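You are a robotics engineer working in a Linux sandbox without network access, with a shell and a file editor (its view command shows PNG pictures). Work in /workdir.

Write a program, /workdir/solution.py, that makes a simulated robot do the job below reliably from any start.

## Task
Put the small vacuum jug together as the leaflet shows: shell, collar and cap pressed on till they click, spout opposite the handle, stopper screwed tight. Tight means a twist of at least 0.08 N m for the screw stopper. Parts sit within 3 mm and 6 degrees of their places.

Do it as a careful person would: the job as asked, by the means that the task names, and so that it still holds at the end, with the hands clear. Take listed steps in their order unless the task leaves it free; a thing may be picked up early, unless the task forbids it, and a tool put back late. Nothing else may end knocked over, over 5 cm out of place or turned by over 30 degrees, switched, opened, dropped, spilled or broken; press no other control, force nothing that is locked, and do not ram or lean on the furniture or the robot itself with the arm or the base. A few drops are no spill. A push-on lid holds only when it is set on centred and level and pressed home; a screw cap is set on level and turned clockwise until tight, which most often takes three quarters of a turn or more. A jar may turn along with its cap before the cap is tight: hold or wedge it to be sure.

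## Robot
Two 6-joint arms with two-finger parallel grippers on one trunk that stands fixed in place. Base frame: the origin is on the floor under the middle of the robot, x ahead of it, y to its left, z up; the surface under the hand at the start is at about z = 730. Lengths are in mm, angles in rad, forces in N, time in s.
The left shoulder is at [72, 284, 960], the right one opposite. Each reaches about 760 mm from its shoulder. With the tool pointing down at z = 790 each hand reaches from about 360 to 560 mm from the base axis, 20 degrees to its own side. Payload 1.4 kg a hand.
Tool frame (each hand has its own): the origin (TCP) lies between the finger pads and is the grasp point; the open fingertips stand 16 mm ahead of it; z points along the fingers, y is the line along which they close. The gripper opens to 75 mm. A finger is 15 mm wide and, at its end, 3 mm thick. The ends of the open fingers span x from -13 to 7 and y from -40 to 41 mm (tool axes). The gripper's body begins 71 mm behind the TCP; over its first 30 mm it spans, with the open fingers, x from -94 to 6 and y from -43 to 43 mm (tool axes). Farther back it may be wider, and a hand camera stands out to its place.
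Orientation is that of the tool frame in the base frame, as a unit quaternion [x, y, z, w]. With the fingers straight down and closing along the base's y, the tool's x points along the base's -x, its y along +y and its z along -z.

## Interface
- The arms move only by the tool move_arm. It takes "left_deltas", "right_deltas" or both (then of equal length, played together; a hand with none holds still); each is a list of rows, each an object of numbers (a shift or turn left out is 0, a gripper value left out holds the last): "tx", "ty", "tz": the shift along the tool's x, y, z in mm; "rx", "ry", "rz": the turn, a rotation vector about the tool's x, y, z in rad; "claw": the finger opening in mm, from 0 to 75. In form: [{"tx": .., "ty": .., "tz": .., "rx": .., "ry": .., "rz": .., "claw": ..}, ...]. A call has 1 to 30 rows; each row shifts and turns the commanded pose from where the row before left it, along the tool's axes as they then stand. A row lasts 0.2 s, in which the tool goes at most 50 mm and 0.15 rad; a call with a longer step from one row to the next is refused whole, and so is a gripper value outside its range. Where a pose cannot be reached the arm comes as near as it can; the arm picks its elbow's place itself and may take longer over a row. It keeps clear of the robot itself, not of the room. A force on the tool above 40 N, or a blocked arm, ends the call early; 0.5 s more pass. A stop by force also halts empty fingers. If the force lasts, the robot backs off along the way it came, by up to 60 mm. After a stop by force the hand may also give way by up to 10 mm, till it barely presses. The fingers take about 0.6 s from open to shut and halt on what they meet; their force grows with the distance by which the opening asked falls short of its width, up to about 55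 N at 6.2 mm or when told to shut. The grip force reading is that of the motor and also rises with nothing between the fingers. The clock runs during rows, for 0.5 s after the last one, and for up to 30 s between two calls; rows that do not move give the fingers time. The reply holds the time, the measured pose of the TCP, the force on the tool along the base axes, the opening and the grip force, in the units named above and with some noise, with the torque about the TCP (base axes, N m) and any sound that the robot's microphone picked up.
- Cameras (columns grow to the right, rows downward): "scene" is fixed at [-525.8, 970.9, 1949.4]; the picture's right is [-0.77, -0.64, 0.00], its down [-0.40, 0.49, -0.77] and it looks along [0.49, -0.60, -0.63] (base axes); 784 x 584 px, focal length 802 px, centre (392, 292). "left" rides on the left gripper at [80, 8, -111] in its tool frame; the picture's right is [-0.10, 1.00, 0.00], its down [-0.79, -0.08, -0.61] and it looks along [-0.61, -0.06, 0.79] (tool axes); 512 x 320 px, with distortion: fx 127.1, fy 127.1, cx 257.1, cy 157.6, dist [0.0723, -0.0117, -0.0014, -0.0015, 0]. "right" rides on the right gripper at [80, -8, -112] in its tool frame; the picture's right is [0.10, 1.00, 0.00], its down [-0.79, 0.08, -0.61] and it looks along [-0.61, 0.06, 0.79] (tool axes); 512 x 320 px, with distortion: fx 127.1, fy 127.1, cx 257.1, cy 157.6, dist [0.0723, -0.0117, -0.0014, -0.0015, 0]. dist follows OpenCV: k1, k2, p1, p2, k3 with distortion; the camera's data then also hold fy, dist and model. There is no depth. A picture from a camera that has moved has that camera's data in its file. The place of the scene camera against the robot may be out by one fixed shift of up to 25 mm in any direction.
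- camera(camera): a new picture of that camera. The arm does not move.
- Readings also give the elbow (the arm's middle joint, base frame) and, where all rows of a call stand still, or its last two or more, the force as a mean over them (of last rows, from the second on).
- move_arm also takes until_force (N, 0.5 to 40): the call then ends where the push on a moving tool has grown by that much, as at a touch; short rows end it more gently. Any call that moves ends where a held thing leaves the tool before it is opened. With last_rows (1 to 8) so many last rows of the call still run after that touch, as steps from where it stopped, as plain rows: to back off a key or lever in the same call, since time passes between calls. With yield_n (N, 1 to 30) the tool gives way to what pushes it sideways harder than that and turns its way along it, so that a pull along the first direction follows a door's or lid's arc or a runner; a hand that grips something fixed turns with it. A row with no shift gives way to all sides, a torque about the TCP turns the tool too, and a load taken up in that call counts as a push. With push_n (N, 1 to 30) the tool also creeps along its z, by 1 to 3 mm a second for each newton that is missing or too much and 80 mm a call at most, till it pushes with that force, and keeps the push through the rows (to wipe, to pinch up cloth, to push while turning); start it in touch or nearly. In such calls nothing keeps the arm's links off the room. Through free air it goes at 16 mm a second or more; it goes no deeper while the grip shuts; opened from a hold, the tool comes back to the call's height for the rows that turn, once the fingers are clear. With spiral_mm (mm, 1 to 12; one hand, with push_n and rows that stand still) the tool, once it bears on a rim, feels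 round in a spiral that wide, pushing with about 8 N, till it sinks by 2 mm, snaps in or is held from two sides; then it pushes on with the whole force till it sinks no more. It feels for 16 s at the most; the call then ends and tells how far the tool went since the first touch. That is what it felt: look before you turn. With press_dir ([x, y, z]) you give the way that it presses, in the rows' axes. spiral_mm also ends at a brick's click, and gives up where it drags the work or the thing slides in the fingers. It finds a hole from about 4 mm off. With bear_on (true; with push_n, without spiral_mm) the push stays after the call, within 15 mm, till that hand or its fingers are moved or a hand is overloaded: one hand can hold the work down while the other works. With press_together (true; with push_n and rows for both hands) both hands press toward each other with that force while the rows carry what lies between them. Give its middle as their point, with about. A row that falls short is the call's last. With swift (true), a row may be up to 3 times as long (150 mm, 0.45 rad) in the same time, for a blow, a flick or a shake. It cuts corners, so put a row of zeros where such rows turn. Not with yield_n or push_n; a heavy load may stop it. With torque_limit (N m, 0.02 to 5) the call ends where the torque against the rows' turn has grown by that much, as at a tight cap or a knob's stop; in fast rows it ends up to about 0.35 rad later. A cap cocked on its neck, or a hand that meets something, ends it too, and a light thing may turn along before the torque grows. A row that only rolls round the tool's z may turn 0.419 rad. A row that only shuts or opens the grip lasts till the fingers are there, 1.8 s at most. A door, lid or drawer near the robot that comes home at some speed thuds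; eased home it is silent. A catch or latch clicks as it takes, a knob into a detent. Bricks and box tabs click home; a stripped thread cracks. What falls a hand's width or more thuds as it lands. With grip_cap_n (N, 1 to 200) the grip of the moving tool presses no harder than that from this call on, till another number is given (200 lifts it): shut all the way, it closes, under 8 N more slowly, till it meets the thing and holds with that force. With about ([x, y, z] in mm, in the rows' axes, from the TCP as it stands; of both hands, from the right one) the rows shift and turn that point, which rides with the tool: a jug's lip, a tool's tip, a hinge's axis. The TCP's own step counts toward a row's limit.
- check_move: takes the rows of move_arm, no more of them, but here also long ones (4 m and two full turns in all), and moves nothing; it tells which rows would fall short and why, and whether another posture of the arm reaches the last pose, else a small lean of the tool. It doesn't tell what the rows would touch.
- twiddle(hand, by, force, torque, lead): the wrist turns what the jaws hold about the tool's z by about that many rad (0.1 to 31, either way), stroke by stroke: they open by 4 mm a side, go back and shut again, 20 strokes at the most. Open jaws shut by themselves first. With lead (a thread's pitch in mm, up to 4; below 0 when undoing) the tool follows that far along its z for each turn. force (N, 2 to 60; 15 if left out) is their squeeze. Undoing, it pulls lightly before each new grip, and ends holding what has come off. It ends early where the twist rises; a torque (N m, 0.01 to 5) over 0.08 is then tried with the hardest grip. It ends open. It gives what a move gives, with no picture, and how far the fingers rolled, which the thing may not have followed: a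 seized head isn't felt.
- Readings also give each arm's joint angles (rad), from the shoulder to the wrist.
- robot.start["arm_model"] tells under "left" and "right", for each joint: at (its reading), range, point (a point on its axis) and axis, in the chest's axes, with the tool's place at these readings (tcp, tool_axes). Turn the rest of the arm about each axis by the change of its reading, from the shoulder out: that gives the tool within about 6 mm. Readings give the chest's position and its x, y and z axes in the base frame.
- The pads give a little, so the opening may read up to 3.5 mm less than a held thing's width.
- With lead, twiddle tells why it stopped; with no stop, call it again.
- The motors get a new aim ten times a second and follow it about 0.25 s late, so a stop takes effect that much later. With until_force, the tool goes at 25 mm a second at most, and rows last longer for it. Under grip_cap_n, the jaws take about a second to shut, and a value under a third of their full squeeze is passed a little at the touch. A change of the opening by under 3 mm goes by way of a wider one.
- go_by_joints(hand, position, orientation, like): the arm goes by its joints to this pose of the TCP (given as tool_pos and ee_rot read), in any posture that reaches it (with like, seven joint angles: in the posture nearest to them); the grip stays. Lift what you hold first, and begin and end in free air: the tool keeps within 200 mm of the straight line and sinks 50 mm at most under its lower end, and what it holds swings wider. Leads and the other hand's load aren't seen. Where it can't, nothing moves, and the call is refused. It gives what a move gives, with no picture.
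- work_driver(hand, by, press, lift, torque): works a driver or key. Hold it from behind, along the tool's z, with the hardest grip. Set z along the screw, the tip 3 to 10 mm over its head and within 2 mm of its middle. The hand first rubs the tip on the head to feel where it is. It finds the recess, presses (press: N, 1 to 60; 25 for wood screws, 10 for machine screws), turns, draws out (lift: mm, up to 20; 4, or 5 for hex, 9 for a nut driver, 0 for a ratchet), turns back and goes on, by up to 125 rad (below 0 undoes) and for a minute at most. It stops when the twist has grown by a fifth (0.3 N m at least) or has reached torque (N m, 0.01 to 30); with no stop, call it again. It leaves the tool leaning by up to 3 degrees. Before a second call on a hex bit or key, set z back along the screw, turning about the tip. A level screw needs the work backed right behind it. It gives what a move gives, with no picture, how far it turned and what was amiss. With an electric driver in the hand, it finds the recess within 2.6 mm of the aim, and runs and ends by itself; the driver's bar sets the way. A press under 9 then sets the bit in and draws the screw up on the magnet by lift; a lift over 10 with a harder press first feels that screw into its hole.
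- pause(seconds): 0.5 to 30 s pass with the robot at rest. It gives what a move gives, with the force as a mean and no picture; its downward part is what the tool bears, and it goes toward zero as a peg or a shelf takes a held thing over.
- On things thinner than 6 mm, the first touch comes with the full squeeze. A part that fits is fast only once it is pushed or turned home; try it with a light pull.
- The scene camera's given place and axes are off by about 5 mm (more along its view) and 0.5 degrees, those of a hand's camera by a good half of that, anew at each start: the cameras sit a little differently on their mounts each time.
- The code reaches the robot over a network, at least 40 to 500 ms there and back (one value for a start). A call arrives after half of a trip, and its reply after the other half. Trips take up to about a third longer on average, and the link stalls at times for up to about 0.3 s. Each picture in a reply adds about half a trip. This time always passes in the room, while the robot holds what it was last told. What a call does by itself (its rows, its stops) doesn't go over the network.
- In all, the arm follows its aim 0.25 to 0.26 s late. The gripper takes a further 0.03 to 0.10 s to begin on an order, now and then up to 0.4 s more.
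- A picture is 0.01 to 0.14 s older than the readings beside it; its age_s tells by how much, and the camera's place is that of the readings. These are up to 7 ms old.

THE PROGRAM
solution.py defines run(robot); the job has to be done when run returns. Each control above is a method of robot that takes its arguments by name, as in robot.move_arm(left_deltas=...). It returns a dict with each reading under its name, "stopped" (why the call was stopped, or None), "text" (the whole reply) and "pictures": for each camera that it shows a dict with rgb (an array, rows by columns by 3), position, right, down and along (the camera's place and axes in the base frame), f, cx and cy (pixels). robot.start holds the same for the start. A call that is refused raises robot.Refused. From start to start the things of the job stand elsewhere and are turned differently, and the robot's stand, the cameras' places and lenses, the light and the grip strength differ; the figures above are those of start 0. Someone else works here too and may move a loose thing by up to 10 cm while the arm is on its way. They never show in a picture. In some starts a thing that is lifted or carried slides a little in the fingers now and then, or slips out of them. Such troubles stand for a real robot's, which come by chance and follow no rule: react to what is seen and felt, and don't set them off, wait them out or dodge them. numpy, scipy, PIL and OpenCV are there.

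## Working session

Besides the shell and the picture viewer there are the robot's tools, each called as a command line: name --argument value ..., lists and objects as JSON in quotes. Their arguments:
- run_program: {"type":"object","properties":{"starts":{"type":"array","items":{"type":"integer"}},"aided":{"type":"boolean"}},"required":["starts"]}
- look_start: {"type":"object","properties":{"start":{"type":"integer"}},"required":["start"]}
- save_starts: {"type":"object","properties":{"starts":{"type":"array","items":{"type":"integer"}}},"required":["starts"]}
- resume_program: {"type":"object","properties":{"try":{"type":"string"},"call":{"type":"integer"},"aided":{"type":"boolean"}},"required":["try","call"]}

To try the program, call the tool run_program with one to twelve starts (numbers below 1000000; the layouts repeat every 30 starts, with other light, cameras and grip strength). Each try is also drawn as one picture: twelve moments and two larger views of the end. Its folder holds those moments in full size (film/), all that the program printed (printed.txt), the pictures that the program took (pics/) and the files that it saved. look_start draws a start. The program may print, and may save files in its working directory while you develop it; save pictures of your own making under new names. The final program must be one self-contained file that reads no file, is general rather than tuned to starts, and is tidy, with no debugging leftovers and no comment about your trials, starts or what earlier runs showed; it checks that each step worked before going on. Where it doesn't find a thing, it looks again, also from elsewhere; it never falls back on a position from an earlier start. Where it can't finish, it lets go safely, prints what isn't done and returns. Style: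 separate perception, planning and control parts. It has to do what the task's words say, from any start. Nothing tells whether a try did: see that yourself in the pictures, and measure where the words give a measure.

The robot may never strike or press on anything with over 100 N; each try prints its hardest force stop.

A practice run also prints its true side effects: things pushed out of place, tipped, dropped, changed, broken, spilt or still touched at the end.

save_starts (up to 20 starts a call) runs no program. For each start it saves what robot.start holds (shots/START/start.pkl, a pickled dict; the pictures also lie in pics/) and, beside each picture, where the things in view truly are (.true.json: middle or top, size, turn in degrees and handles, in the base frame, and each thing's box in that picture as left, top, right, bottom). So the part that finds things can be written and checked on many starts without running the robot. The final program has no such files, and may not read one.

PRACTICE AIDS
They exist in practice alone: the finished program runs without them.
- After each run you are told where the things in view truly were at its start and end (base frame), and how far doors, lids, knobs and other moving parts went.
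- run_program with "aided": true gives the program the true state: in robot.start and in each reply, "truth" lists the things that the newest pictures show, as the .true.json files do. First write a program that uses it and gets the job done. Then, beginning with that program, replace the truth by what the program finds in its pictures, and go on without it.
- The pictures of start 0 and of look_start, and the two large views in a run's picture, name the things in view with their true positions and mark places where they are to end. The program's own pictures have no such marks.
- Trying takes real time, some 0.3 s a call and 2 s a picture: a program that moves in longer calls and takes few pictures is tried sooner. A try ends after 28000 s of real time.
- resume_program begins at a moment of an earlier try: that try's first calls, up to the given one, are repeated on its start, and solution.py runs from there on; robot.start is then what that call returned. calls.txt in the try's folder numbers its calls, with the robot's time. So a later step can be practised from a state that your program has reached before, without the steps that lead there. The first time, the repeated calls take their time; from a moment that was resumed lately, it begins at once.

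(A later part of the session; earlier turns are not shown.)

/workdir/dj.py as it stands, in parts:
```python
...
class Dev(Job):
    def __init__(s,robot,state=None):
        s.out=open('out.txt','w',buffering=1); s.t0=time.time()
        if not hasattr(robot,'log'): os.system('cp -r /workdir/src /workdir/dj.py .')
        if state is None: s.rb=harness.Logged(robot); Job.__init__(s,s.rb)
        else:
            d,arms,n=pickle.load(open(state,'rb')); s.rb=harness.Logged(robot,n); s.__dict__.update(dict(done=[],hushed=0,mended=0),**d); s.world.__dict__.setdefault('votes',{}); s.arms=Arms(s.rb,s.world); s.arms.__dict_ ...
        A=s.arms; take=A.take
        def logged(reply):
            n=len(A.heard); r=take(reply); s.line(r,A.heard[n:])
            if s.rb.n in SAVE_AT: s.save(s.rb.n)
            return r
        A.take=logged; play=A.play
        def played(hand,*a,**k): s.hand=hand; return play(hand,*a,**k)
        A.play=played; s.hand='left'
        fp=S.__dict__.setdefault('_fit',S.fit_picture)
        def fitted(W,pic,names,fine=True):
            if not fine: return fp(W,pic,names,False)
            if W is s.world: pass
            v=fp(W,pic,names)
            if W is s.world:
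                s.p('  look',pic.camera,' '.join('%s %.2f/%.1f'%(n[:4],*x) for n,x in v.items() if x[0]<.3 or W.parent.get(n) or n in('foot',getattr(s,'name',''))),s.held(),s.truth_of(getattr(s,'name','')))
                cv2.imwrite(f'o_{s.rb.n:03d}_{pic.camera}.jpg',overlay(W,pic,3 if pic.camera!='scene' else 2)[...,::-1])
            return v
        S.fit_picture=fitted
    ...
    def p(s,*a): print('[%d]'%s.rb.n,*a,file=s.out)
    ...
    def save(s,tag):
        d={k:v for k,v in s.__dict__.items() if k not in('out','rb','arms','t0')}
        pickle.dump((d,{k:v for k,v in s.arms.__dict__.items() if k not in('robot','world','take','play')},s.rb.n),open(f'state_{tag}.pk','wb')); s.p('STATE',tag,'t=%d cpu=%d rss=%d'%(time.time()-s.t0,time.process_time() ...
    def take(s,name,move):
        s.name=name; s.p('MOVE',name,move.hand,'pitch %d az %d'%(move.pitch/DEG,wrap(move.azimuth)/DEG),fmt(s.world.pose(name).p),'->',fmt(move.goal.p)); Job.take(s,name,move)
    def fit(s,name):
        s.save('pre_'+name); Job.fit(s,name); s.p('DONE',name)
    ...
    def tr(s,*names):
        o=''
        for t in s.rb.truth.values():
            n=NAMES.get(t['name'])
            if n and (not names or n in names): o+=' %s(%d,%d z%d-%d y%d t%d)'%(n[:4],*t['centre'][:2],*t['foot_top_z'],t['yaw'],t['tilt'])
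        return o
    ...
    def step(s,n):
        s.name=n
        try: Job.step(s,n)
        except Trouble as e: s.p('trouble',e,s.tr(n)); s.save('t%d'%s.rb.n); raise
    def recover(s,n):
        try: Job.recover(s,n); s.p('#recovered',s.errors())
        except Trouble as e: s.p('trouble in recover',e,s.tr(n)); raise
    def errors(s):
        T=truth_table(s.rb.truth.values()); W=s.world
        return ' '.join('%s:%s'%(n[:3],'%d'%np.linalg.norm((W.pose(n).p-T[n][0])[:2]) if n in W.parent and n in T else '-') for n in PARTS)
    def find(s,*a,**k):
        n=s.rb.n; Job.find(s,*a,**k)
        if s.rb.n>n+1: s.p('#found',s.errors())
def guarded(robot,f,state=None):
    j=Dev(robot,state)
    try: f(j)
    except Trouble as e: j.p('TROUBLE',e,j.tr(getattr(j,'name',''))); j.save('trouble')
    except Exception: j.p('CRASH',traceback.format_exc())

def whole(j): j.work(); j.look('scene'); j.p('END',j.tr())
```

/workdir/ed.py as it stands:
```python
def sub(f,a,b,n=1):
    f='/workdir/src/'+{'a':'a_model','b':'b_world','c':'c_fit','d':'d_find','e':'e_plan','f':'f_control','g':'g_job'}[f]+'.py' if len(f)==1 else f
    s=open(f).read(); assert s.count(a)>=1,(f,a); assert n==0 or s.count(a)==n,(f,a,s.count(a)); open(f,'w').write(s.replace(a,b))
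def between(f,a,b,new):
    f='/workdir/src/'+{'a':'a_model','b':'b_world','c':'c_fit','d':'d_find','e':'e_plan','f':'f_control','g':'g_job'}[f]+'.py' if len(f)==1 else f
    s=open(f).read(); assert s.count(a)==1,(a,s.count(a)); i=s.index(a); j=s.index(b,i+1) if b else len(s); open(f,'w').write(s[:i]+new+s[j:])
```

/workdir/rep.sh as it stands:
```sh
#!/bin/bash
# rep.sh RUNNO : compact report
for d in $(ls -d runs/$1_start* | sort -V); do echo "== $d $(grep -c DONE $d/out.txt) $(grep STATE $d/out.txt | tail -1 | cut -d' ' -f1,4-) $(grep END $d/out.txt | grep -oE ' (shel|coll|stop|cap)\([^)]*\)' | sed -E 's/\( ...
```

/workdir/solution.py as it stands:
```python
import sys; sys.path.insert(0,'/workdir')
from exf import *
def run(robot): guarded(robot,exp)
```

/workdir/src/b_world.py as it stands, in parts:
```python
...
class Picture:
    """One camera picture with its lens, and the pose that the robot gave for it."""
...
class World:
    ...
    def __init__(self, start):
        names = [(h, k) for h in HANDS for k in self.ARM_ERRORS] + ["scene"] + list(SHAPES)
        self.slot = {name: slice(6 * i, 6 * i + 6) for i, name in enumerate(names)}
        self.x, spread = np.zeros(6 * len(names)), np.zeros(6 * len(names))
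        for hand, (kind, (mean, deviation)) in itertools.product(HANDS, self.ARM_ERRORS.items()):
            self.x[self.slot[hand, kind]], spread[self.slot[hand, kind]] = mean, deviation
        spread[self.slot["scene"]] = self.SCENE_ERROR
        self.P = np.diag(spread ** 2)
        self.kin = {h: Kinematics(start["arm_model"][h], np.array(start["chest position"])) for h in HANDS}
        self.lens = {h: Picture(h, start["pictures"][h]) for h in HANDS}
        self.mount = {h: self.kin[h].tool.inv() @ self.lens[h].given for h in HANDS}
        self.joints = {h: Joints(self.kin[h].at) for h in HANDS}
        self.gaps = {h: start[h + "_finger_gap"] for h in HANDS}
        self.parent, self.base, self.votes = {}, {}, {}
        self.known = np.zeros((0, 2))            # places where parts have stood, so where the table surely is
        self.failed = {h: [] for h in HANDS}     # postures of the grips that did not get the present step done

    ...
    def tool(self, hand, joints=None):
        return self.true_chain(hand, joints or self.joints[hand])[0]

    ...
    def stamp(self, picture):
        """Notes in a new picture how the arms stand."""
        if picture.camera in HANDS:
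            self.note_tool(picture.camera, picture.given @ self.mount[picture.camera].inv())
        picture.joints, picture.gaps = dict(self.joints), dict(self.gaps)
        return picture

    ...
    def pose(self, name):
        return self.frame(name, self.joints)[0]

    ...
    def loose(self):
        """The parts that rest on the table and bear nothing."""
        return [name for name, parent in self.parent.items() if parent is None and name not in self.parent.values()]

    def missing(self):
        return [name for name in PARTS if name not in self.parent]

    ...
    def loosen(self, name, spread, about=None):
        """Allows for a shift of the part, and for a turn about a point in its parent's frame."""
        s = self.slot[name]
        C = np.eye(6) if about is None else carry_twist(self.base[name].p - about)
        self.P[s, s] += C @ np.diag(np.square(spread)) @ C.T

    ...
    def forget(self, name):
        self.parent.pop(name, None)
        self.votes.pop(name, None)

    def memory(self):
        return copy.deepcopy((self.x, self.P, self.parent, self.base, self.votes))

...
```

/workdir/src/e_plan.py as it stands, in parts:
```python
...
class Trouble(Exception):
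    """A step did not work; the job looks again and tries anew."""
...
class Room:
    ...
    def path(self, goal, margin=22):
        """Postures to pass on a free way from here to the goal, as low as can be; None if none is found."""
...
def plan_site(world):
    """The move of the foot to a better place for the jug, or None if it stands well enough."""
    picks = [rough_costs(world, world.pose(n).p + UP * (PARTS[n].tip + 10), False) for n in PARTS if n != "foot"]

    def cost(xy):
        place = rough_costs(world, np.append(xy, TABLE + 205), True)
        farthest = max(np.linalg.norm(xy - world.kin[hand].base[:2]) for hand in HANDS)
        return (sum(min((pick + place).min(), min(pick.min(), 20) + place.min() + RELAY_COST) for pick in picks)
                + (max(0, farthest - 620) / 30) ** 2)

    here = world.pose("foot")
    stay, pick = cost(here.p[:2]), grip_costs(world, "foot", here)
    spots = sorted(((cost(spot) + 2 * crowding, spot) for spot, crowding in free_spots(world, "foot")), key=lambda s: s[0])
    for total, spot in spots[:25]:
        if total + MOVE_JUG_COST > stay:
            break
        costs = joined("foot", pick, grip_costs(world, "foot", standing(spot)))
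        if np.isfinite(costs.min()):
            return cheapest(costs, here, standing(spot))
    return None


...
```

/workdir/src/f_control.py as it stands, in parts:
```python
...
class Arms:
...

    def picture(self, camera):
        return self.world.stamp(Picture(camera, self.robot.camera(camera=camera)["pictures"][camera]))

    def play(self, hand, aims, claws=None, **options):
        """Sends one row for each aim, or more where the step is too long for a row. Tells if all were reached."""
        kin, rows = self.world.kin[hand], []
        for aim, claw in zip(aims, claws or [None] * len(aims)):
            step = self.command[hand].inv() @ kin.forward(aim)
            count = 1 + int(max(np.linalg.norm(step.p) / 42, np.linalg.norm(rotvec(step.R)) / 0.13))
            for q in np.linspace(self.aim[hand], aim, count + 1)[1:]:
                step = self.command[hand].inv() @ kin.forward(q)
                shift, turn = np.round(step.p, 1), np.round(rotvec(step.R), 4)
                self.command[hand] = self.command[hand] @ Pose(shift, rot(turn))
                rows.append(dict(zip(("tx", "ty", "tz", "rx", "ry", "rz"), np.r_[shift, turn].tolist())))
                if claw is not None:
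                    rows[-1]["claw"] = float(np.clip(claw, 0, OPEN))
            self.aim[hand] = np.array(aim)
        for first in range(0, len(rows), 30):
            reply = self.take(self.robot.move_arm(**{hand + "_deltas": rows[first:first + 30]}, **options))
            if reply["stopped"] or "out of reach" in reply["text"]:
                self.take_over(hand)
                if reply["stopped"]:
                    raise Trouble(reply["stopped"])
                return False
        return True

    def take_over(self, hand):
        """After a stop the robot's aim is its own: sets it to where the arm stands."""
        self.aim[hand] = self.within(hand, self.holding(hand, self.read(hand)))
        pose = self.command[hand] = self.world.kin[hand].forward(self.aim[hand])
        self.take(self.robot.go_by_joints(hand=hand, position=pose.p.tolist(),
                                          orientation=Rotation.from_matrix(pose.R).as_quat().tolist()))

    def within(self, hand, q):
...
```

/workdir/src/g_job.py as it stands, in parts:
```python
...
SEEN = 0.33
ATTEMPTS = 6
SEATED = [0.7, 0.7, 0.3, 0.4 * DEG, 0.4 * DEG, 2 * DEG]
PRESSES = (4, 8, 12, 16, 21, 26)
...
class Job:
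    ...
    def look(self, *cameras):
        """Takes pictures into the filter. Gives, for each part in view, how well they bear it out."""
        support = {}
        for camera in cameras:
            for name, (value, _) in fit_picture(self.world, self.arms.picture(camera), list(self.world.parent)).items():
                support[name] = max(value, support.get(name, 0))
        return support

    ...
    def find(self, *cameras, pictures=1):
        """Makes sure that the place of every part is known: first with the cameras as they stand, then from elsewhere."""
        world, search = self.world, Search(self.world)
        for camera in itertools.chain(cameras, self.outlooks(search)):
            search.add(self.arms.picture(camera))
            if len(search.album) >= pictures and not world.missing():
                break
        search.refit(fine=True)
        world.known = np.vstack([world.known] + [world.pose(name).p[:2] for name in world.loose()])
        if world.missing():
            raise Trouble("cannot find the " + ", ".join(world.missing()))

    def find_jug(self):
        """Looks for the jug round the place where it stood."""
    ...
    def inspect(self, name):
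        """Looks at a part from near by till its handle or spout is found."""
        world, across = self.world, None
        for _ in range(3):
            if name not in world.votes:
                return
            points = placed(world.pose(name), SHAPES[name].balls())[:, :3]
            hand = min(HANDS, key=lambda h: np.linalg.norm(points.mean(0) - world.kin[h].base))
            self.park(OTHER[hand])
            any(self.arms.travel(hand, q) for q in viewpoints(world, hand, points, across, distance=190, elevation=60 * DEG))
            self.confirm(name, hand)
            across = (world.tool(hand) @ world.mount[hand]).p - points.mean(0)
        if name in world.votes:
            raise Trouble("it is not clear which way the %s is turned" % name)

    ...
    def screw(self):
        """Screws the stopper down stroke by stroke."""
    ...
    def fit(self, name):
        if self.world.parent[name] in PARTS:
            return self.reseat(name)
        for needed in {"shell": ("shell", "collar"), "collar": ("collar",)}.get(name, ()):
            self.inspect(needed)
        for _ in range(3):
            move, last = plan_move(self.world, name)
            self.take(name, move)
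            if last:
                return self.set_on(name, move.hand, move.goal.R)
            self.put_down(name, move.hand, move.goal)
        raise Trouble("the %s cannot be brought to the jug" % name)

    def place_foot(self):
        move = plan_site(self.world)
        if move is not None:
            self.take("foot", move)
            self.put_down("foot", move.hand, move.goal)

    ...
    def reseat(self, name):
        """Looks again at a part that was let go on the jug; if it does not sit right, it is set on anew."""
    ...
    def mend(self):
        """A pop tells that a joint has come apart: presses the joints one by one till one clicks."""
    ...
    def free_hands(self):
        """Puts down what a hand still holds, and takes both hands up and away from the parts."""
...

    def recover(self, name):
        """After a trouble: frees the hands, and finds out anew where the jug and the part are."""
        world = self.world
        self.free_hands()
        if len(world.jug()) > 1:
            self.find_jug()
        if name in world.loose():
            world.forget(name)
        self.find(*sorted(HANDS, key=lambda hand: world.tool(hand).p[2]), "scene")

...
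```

```bash
cd /workdir && python - <<'E'
from ed import *
sub('b','''        self.P = np.diag(spread ** 2)
''','''        self.P, self.first_doubt = np.diag(spread ** 2), np.diag(spread ** 2)
''')
sub('b','''    def memory(self):''','''    def doubt(self):
        """Gives up the loose parts, and much of what was learnt about the arms and cameras."""
        for name in self.loose():
            self.forget(name)
        self.P += 0.15 * self.first_doubt
        if "foot" in self.parent:
            self.loosen("foot", [12, 12, 0, 0, 0, 3 * DEG])

    def memory(self):''')
sub('e','''False) for n in PARTS if n != "foot"]''','''False) for n in world.parent if n != "foot"]''')
sub('f','''    def picture(self, camera):
        return self.world.stamp(Picture(camera, self.robot.camera(camera=camera)["pictures"][camera]))
''','''    def picture(self, camera):
        return self.world.stamp(Picture(camera, self.robot.camera(camera=camera)["pictures"][camera]))

    def rest(self):
        """Lets the arms come to rest, and reads them."""
        self.take(self.robot.pause(seconds=1))
''')
sub('f','''            reply = self.take(self.robot.move_arm(**{hand + "_deltas": rows[first:first + 30]}, **options))
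''','''            try:
                reply = self.take(self.robot.move_arm(**{hand + "_deltas": rows[first:first + 30]}, **options))
            except self.robot.Refused as refusal:
                reply = {"stopped": str(refusal)}
''')
sub('f','''        self.take(self.robot.go_by_joints(hand=hand, position=pose.p.tolist(),
                                          orientation=Rotation.from_matrix(pose.R).as_quat().tolist()))
''','''        with contextlib.suppress(self.robot.Refused):
            self.take(self.robot.go_by_joints(hand=hand, position=pose.p.tolist(),
                                              orientation=Rotation.from_matrix(pose.R).as_quat().tolist()))
''')
sub('g','''        """Makes sure that the place of every part is known: first with the cameras as they stand, then from elsewhere."""''',
'''        """Looks till the place of every part is known: first with the cameras as they stand, then from elsewhere."""''')
sub('g','''        if world.missing():
            raise Trouble("cannot find the " + ", ".join(world.missing()))
''','')
sub('g','''        for needed in {"shell": ("shell", "collar"), "collar": ("collar",)}.get(name, ()):
            self.inspect(needed)
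''','''        for needed in (name, "collar") if name == "shell" else (name,):
            self.inspect(needed)
''')
sub('g','''        world, across = self.world, None
        for _ in range(3):''','''        world, across = self.world, None
        if name in world.missing():
            raise Trouble("cannot find the " + name)
        for _ in range(3):''')
sub('g','''        if self.world.parent[name] in PARTS:
            return self.reseat(name)
''','''        if name in self.world.jug():
            return self.reseat(name)
''')
sub('g','''    def place_foot(self):
''','''    def place_foot(self):
        self.inspect("foot")
''')
between('g','    def recover(self, name):',None,'''    def recover(self, name, afresh):
        """After a trouble: frees the hands, and finds out anew where the jug and the part are."""
        world = self.world
        self.free_hands()
        if afresh:
            world.doubt()
        if len(world.jug()) > 1:
            self.find_jug()
        if name in world.loose():
            world.forget(name)
        self.find(*sorted(HANDS, key=lambda hand: world.tool(hand).p[2]), "scene", pictures=SURVEY + 3 if afresh else 1)

    # ---- the whole job

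    def step(self, name):
        self.find("scene")
        if name == "buffer":
            self.place_foot()
        if name not in self.done:
            self.fit(name)
            if name == "stopper":
                self.screw()
            self.done.append(name)
        self.mend()

    def insist(self, name):
        """Does a step, and after a trouble puts things right and tries again."""
        self.world.failed = {hand: [] for hand in HANDS}
        for attempt in range(ATTEMPTS):
            try:
                if attempt:
                    self.recover(name, afresh=attempt % 3 == 0)
                return self.step(name)
            except FAULTS as trouble:
                print("Trouble with the %s: %s" % (name, trouble))
        raise Trouble("gave up on the " + name)

    def clear_hands(self):
        for action in self.free_hands, *(functools.partial(self.park, hand) for hand in HANDS):
            with contextlib.suppress(*FAULTS):
                action()

    def work(self):
        self.find(pictures=SURVEY)
        for name in STEPS:
            self.insist(name)


def run(robot):
    job = Job(robot)
    try:
        job.work()
    except FAULTS as trouble:
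        print("Stopped: %s" % trouble)
    job.clear_hands()
    left = [name for name in STEPS if name not in job.done]
    print("Not done: " + ", ".join(left) if left else "The jug is put together.")
''')
sub('g','''ATTEMPTS = 6
''','''SURVEY = 7
ATTEMPTS = 8
STEPS = list(PARTS)[1:]
FAULTS = (Trouble, ArithmeticError, LookupError, RuntimeError, ValueError)
''')
sub('f','''
    def rest(self):
        """Lets the arms come to rest, and reads them."""
        self.take(self.robot.pause(seconds=1))
''','')
D='/workdir/dj.py'
sub(D,'''        except Trouble as e: s.p('trouble',e,s.tr(n)); s.save('t%d'%s.rb.n); raise
    def recover(s,n):
        try: Job.recover(s,n); s.p('#recovered',s.errors())
        except Trouble as e: s.p('trouble in recover',e,s.tr(n)); raise
''','''        except Trouble as e: s.p('trouble',e,s.tr(n)); s.save('t%d'%s.rb.n); raise
        except Exception: s.p('CRASH',traceback.format_exc()); s.save('t%d'%s.rb.n); raise
    def recover(s,n,afresh=False):
        try: Job.recover(s,n,afresh); s.p('#recovered',s.errors())
        except Trouble as e: s.p('trouble in recover',e,s.tr(n)); raise
        except Exception: s.p('CRASH',traceback.format_exc()); raise
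''')
sub(D,"def whole(j): j.work(); j.look('scene')","def whole(j): j.work(); j.clear_hands(); j.look('scene')")
sub(D,"s.world.__dict__.setdefault('votes',{});","s.world.__dict__.setdefault('votes',{}); s.world.__dict__.setdefault('failed',{h:[] for h in HANDS}); s.world.__dict__.setdefault('first_doubt',0*s.world.P);")
sub(D,"                s.p('  look'","                if v: s.p('  look'")
E
cat > stub.py <<'E'
import sys; sys.path.insert(0,'/workdir')
from dj import *
def run(robot): guarded(robot,whole)
E
cp stub.py solution.py; python -c "import dj" && python -m pyflakes src/*.py 2>/dev/null | head -3
```

```text
(no output)
```

run_program --starts '[126,133,136,141,142,149,134,143,146,138]' --aided true

```text
start 126: the program ran to its end; ended at 1132 s after 471 calls; force stops 0; side effects: none; picture: runs/044_start126/film.png
truly, at the start (base frame, mm): jug foot middle [609.0, -18.0, 741.0], turned 102.0 degrees; buffer ring middle [635.0, 248.0, 738.0], turned -25.0 degrees; silvered liner middle [516.0, 263.0, 805.0], turned 19.0 degrees; sealing ring middle [367.0, -83.0, 735.0], turned 72.0 degrees; tea infuser middle [460.0, -336.0, 770.0], turned -90.0 degrees; steel shell middle [482.0, 413.0, 804.0], turned 175.0 degrees; pouring collar middle [387.0, 181.0, 750.0], turned -158.0 degrees; screw stopper middle [740.0, -96.0, 743.0], turned 158.0 degrees; steel cap middle [460.0, -245.0, 737.0], turned -5.0 degrees
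truly, at the end (base frame, mm): jug foot middle [393.0, 41.0, 741.0], turned 95.0 degrees; steel shell middle [408.0, 24.0, 816.0], turned 131.0 degrees; pouring collar middle [387.0, 47.0, 897.0], turned 135.0 degrees; screw stopper middle [393.0, 41.0, 923.0], turned 6.0 degrees; steel cap middle [393.0, 41.0, 934.0], turned 26.0 degrees
Trouble with the buffer: the hand does not get to the buffer

start 133: the program ran to its end; ended at 967 s after 437 calls; force stops 0; side effects: none; picture: runs/044_start133/film.png
truly, at the start (base frame, mm): jug foot middle [449.0, 148.0, 741.0], turned -117.0 degrees; buffer ring middle [288.0, 234.0, 738.0], turned 65.0 degrees; silvered liner middle [594.0, 307.0, 805.0], turned -160.0 degrees; sealing ring middle [608.0, -232.0, 735.0], turned -179.0 degrees; tea infuser middle [317.0, 128.0, 770.0], turned 3.0 degrees; steel shell middle [425.0, 341.0, 804.0], turned 73.0 degrees; pouring collar middle [436.0, -63.0, 750.0], turned -134.0 degrees; screw stopper middle [488.0, -296.0, 743.0], turned -139.0 degrees; steel cap middle [354.0, -284.0, 737.0], turned 85.0 degrees
truly, at the end (base frame, mm): jug foot middle [311.0, 2.0, 741.0], turned -153.0 degrees; steel shell middle [301.0, 22.0, 816.0], turned -63.0 degrees; pouring collar middle [315.0, -6.0, 897.0], turned -64.0 degrees; screw stopper middle [311.0, 2.0, 923.0], turned 84.0 degrees; steel cap middle [311.0, 2.0, 934.0], turned 141.0 degrees

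start 136: the program ran to its end; ended at 1158 s after 448 calls; force stops 0; side effects: none; picture: runs/044_start136/film.png
truly, at the start (base frame, mm): jug foot middle [357.0, 55.0, 741.0], turned 158.0 degrees; buffer ring middle [234.0, 101.0, 738.0], turned -158.0 degrees; silvered liner middle [565.0, 338.0, 805.0], turned -164.0 degrees; sealing ring middle [354.0, 190.0, 735.0], turned -30.0 degrees; tea infuser middle [508.0, 152.0, 770.0], turned 140.0 degrees; steel shell middle [364.0, 407.0, 804.0], turned 170.0 degrees; pouring collar middle [423.0, -209.0, 750.0], turned -28.0 degrees; screw stopper middle [240.0, 17.0, 743.0], turned 171.0 degrees; steel cap middle [548.0, -73.0, 737.0], turned -5.0 degrees; leaflet middle [718.0, 38.0, 863.0], turned -91.0 degrees
truly, at the end (base frame, mm): jug foot middle [359.0, 57.0, 741.0], turned 151.0 degrees; steel shell middle [351.0, 37.0, 816.0], turned 68.0 degrees; pouring collar middle [362.0, 66.0, 897.0], turned 71.0 degrees; screw stopper middle [359.0, 57.0, 923.0], turned 105.0 degrees; steel cap middle [359.0, 57.0, 934.0], turned 11.0 degrees
Trouble with the shell: the shell is not where it should be

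start 141: the program ran to its end; ended at 910 s after 412 calls; force stops 0; side effects: none; picture: runs/044_start141/film.png
truly, at the start (base frame, mm): jug foot middle [353.0, 71.0, 741.0], turned 51.0 degrees; buffer ring middle [357.0, 328.0, 738.0], turned -50.0 degrees; silvered liner middle [370.0, 210.0, 805.0], turned 83.0 degrees; sealing ring middle [219.0, 338.0, 735.0], turned 154.0 degrees; tea infuser middle [484.0, 220.0, 770.0], turned -125.0 degrees; steel shell middle [481.0, 558.0, 804.0], turned -135.0 degrees; pouring collar middle [502.0, 39.0, 750.0], turned -20.0 degrees; screw stopper middle [331.0, -60.0, 743.0], turned 6.0 degrees; steel cap middle [397.0, -274.0, 737.0], turned 175.0 degrees; leaflet middle [678.0, 119.0, 863.0], turned -85.0 degrees
truly, at the end (base frame, mm): jug foot middle [352.0, 73.0, 741.0], turned 47.0 degrees; steel shell middle [339.0, 54.0, 816.0], turned 56.0 degrees; pouring collar middle [357.0, 80.0, 897.0], turned 54.0 degrees; screw stopper middle [352.0, 73.0, 923.0], turned -151.0 degrees; steel cap middle [352.0, 73.0, 934.0], turned -130.0 degrees

start 142: the program ran to its end; ended at 1285 s after 517 calls; force stops 0; side effects: none; picture: runs/044_start142/film.png
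truly, at the start (base frame, mm): jug foot middle [656.0, -193.0, 741.0], turned 100.0 degrees; buffer ring middle [638.0, -24.0, 738.0], turned -18.0 degrees; silvered liner middle [528.0, 65.0, 805.0], turned 133.0 degrees; sealing ring middle [425.0, -1.0, 735.0], turned 103.0 degrees; tea infuser middle [530.0, -363.0, 770.0], turned 51.0 degrees; steel shell middle [481.0, 396.0, 804.0], turned 178.0 degrees; pouring collar middle [521.0, -73.0, 750.0], turned -50.0 degrees; screw stopper middle [391.0, -199.0, 743.0], turned 52.0 degrees; steel cap middle [422.0, -301.0, 737.0], turned -174.0 degrees
truly, at the end (base frame, mm): jug foot middle [443.0, 190.0, 741.0], turned 134.0 degrees; steel shell middle [461.0, 177.0, 816.0], turned 145.0 degrees; pouring collar middle [435.0, 194.0, 897.0], turned 148.0 degrees; steel cap middle [443.0, 190.0, 934.0], turned -95.0 degrees

start 149: the program ran to its end; ended at 2647 s after 1175 calls; force stops 0; side effects: none; picture: runs/044_start149/film.png
truly, at the start (base frame, mm): jug foot middle [682.0, 13.0, 741.0], turned -104.0 degrees; buffer ring middle [603.0, 241.0, 738.0], turned 45.0 degrees; silvered liner middle [543.0, 57.0, 805.0], turned 102.0 degrees; sealing ring middle [580.0, -274.0, 735.0], turned -173.0 degrees; tea infuser middle [407.0, -220.0, 770.0], turned -51.0 degrees; steel shell middle [466.0, 252.0, 804.0], turned -114.0 degrees; pouring collar middle [511.0, -128.0, 750.0], turned 93.0 degrees; screw stopper middle [434.0, -66.0, 743.0], turned 81.0 degrees; steel cap middle [548.0, -389.0, 737.0], turned 167.0 degrees
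truly, at the end (base frame, mm): jug foot middle [430.0, 42.0, 741.0], turned -145.0 degrees; steel shell middle [448.0, 55.0, 816.0], turned -145.0 degrees; pouring collar middle [426.0, 50.0, 897.0], turned 117.0 degrees; screw stopper middle [430.0, 42.0, 923.0], turned 94.0 degrees; steel cap middle [548.0, -389.0, 737.0], turned 167.0 degrees
Trouble with the collar: the collar is not where it should be
Trouble with the stopper: the fingers do not hold the stopper
Trouble with the stopper: the fingers do not hold the stopper
Trouble with the stopper: the stopper is not where it should be
Trouble with the stopper: the fingers do not hold the stopper
Trouble with the stopper: the fingers do not hold the stopper
Trouble with the stopper: the hand does not get to the collar
Trouble with the stopper: the collar does not sit in its place
Trouble with the stopper: the collar does not sit in its place

start 134: the program ran to its end; ended at 1096 s after 457 calls; force stops 0; side effects: none; picture: runs/044_start134/film.png
truly, at the start (base frame, mm): jug foot middle [477.0, 4.0, 741.0], turned 86.0 degrees; buffer ring middle [352.0, 194.0, 738.0], turned 19.0 degrees; silvered liner middle [633.0, -7.0, 805.0], turned 74.0 degrees; sealing ring middle [390.0, -290.0, 735.0], turned -56.0 degrees; tea infuser middle [464.0, -344.0, 770.0], turned -179.0 degrees; steel shell middle [550.0, 169.0, 804.0], turned -83.0 degrees; pouring collar middle [536.0, -187.0, 750.0], turned 61.0 degrees; screw stopper middle [427.0, -111.0, 743.0], turned 74.0 degrees; steel cap middle [728.0, -327.0, 737.0], turned 91.0 degrees
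truly, at the end (base frame, mm): jug foot middle [477.0, 5.0, 741.0], turned 83.0 degrees; steel shell middle [479.0, 27.0, 816.0], turned -94.0 degrees; pouring collar middle [476.0, -4.0, 897.0], turned -96.0 degrees; screw stopper middle [477.0, 5.0, 923.0], turned -101.0 degrees; steel cap middle [477.0, 5.0, 934.0], turned 133.0 degrees

start 143: the program ran to its end; ended at 1048 s after 472 calls; force stops 0; side effects: none; picture: runs/044_start143/film.png
truly, at the start (base frame, mm): jug foot middle [350.0, -53.0, 741.0], turned -58.0 degrees; buffer ring middle [380.0, 239.0, 738.0], turned 98.0 degrees; silvered liner middle [586.0, -140.0, 805.0], turned 172.0 degrees; sealing ring middle [376.0, -218.0, 735.0], turned -94.0 degrees; tea infuser middle [272.0, -280.0, 770.0], turned 95.0 degrees; steel shell middle [586.0, 124.0, 804.0], turned -26.0 degrees; pouring collar middle [622.0, -18.0, 750.0], turned 158.0 degrees; screw stopper middle [488.0, -67.0, 743.0], turned -92.0 degrees; steel cap middle [420.0, -333.0, 737.0], turned 114.0 degrees
truly, at the end (base frame, mm): jug foot middle [348.0, -53.0, 741.0], turned -61.0 degrees; steel shell middle [333.0, -36.0, 816.0], turned -48.0 degrees; pouring collar middle [353.0, -59.0, 897.0], turned -49.0 degrees; screw stopper middle [348.0, -53.0, 923.0], turned 84.0 degrees; steel cap middle [348.0, -53.0, 934.0], turned 157.0 degrees

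start 146: the program ran to its end; ended at 1273 s after 490 calls; force stops 0; side effects: none; picture: runs/044_start146/film.png
truly, at the start (base frame, mm): jug foot middle [509.0, 288.0, 741.0], turned -111.0 degrees; buffer ring middle [376.0, 339.0, 738.0], turned -138.0 degrees; silvered liner middle [448.0, 142.0, 805.0], turned 175.0 degrees; sealing ring middle [337.0, 74.0, 735.0], turned 32.0 degrees; tea infuser middle [668.0, -18.0, 770.0], turned 108.0 degrees; steel shell middle [395.0, 545.0, 804.0], turned -30.0 degrees; pouring collar middle [519.0, 37.0, 750.0], turned 172.0 degrees; screw stopper middle [412.0, -190.0, 743.0], turned 42.0 degrees; steel cap middle [411.0, -41.0, 737.0], turned -77.0 degrees
truly, at the end (base frame, mm): jug foot middle [360.0, 234.0, 741.0], turned -143.0 degrees; steel shell middle [380.0, 244.0, 816.0], turned -153.0 degrees; pouring collar middle [351.0, 235.0, 897.0], turned 170.0 degrees; screw stopper middle [360.0, 234.0, 923.0], turned -130.0 degrees; steel cap middle [360.0, 234.0, 934.0], turned -37.0 degrees

start 138: the program ran to its end; ended at 1429 s after 587 calls; force stops 0; side effects: none; picture: runs/044_start138/film.png
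truly, at the start (base frame, mm): jug foot middle [521.0, 191.0, 741.0], turned 145.0 degrees; buffer ring middle [393.0, 152.0, 738.0], turned 111.0 degrees; silvered liner middle [530.0, -3.0, 805.0], turned -108.0 degrees; sealing ring middle [651.0, -61.0, 735.0], turned 128.0 degrees; tea infuser middle [506.0, -260.0, 770.0], turned -38.0 degrees; steel shell middle [463.0, 400.0, 804.0], turned 108.0 degrees; pouring collar middle [332.0, 6.0, 750.0], turned 97.0 degrees; screw stopper middle [610.0, -328.0, 743.0], turned 45.0 degrees; steel cap middle [463.0, -134.0, 737.0], turned 74.0 degrees
truly, at the end (base frame, mm): jug foot middle [523.0, 191.0, 741.0], turned 142.0 degrees; steel shell middle [538.0, 175.0, 816.0], turned 132.0 degrees; pouring collar middle [516.0, 196.0, 897.0], turned 141.0 degrees; screw stopper middle [523.0, 191.0, 923.0], turned -63.0 degrees; steel cap middle [523.0, 191.0, 934.0], turned 113.0 degrees
Trouble with the infuser: stopped in row 7 (right hand): the held thing left the tool; the commanded pose is now the measured one
```

```bash
cd /workdir; ./rep.sh 044 220 | head -150; wc -l src/*.py
```

```text
== runs/044_start126 8 [432] t=1464 cpu=83 rss=367  shel z742-890 y131 t0 coll z876-917 y135 t0 stop z909-936 y6 t0 cap z926-941 y26 t0 turned 544
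[51] trouble the hand does not get to the buffer  buff(635,248 z730-746 y-25 t0)
[60] #recovered foo:5 buf:6 lin:5 she:4 sea:5 col:5 inf:6 sto:6 cap:6
== runs/044_start133 8 [396] t=1215 cpu=77 rss=373  shel z742-890 y-63 t0 coll z876-917 y-64 t0 stop z909-936 y84 t0 cap z926-941 y141 t0 turned 545
== runs/044_start134 8 [414] t=1449 cpu=79 rss=347  shel z742-890 y-94 t0 coll z876-917 y-96 t0 stop z909-936 y-101 t0 cap z926-941 y133 t0 turned 544
== runs/044_start136 8 [408] t=1452 cpu=83 rss=371  shel z742-890 y68 t0 coll z876-917 y71 t0 stop z909-936 y105 t0 cap z926-941 y11 t0 turned 548
[95] trouble the shell is not where it should be  shel(404,327 z730-878 y174 t0)
[105] #recovered foo:9 buf:9 lin:8 she:12 sea:11 col:10 inf:9 sto:10 cap:9
== runs/044_start138 8 [541] t=1794 cpu=101 rss=393  shel z742-890 y132 t0 coll z876-917 y141 t0 stop z909-936 y-63 t0 cap z926-941 y113 t0 turned 549
[294] trouble stopped in row 7 (right hand): the held thing left the tool; the commanded pose is now the measured one  infu(505,-260 z730-810 y-34 t0)
[307] #recovered foo:4 buf:4 lin:4 she:4 sea:5 col:3 inf:6 sto:6 cap:5
== runs/044_start141 8 [374] t=1219 cpu=76 rss=371  shel z742-890 y56 t0 coll z876-917 y54 t0 stop z909-936 y-151 t0 cap z926-941 y-130 t0 turned 547
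== runs/044_start142 8 [452] t=1509 cpu=84 rss=365  shel z742-890 y145 t0 coll z876-917 y148 t0 stop z909-936 y-86 t0 cap z926-941 y-95 t0 turned 548
== runs/044_start143 8 [430] t=1339 cpu=81 rss=342  shel z742-890 y-48 t0 coll z876-917 y-49 t0 stop z909-936 y84 t0 cap z926-941 y157 t0 turned 545
== runs/044_start146 8 [445] t=1671 cpu=82 rss=367  shel z742-890 y-153 t0 coll z876-917 y170 t0 stop z909-936 y-130 t0 cap z926-941 y-37 t0 turned 576
[354] step/screw/stroke l  off[0.0 -0.2 4.3] lean[-0.0 0.1] F [5.5 -1.6 5.9] gap 52.6  HEARD ['pop']
== runs/044_start149 12 [1175] t=3712 cpu=198 rss=429  turned 1023
[196] trouble the collar is not where it should be  coll(471,-187 z730-771 y90 t0)
[205] #recovered foo:4 buf:6 lin:5 she:4 sea:4 col:4 inf:4 sto:4 cap:4
[352] stroke/settle/sway l  off[-0.3 0.3 6.1] lean[0.1 0.4] F [-0.1 -0.1 9.4] gap 74.4  HEARD ['pop']
[353] stroke/settle/sway l  off[-0.3 0.3 6.1] lean[0.1 0.4] F [-2.7 2.3 8.7] gap 74.4  HEARD ['pop']
[356] trouble the fingers do not hold the stopper  stop(431,35 z915-942 y49 t0)
[365] #recovered foo:3 buf:3 lin:3 she:3 sea:3 col:2 inf:2 sto:2 cap:1
[373] stroke/settle/sway l  off[-1.3 0.4 3.3] lean[-1.2 1.7] F [0.8 -1.2 9.0] gap 74.6  HEARD ['pop']
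[378] trouble the fingers do not hold the stopper  stop(428,42 z914-948 y51 t6)
[387] #recovered foo:3 buf:3 lin:2 she:2 sea:3 col:3 inf:4 sto:3 cap:1
[394] trouble the stopper is not where it should be  stop(426,40 z915-948 y50 t7)
[422] #recovered foo:2 buf:3 lin:2 she:1 sea:3 col:2 inf:3 sto:2 cap:1
[432] stroke/settle/sway l  off[-1.5 1.1 7.3] lean[-1.3 -0.0] F [1.0 -1.9 7.8] gap 74.4  HEARD ['pop']
[437] trouble the fingers do not hold the stopper  stop(429,37 z915-942 y53 t0)
[446] #recovered foo:1 buf:3 lin:3 she:1 sea:4 col:1 inf:3 sto:2 cap:2
[451] insist/step/screw l  off[-0.1 1.3 5.9] lean[-1.2 0.2] F [3.8 -2.3 6.2] gap 74.4  HEARD ['pop']
[459] trouble the fingers do not hold the stopper  stop(428,38 z915-942 y49 t0)
[468] #recovered foo:1 buf:4 lin:3 she:1 sea:5 col:1 inf:2 sto:2 cap:3
[888] step/screw/stroke l  off[-0.5 -0.6 0.3] lean[-0.0 0.3] F [0.3 -0.8 11.2] gap 53.0  HEARD ['pop']
[896] step/screw/stroke l  off[-0.5 -0.6 0.3] lean[-0.0 0.3] F [-0.2 -1.6 8.3] gap 53.0  HEARD ['pop']
[926] grip/settle/sway r  off[0.3 -0.2 0.0] lean[0.0 -0.3] F [-1.1 -1.0 4.8] gap 74.8  HEARD ['pop']
[930] trouble the hand does not get to the collar  stop(431,37 z909-938 y109 t1)
[957] #recovered foo:3 buf:3 lin:2 she:2 sea:3 col:3 inf:5 sto:2 cap:2
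[1042] trouble the collar does not sit in its place  stop(430,39 z909-936 y99 t0)
[1050] #recovered foo:5 buf:3 lin:2 she:6 sea:3 col:3 inf:5 sto:3 cap:2
[1077] press_again/press/sway l  off[0.2 0.0 -0.0] lean[-0.0 -0.7] off[-2.2 4.1 -4.8] lean[0.3 -0.7] F [-0.7 0.4 10.1] gap 58.3  HEARD ['pop']
[1124] press_again/press/sway r  off[0.2 -0.0 0.0] lean[0.2 0.5] off[-4.8 0.7 -4.7] lean[0.6 0.4] F [-2.1 -2.1 13.1] gap 57.6  HEARD ['pop']
[1167] press_again/press/sway l  off[0.1 0.0 0.0] lean[0.4 -1.6] off[-2.7 6.0 -1.9] lean[0.7 -1.6] F [-1.4 1.0 7.2] gap 58.3  HEARD ['pop']
[1175] trouble the collar does not sit in its place  stop(430,42 z909-936 y94 t0)
[1175] TROUBLE gave up on the stopper  stop(430,42 z909-936 y94 t0)
[1175] STATE trouble t=3712 cpu=198 rss=429
   396 src/a_model.py
   270 src/b_world.py
   215 src/c_fit.py
   220 src/d_find.py
   412 src/e_plan.py
   216 src/f_control.py
   565 src/g_job.py
  2294 total
```

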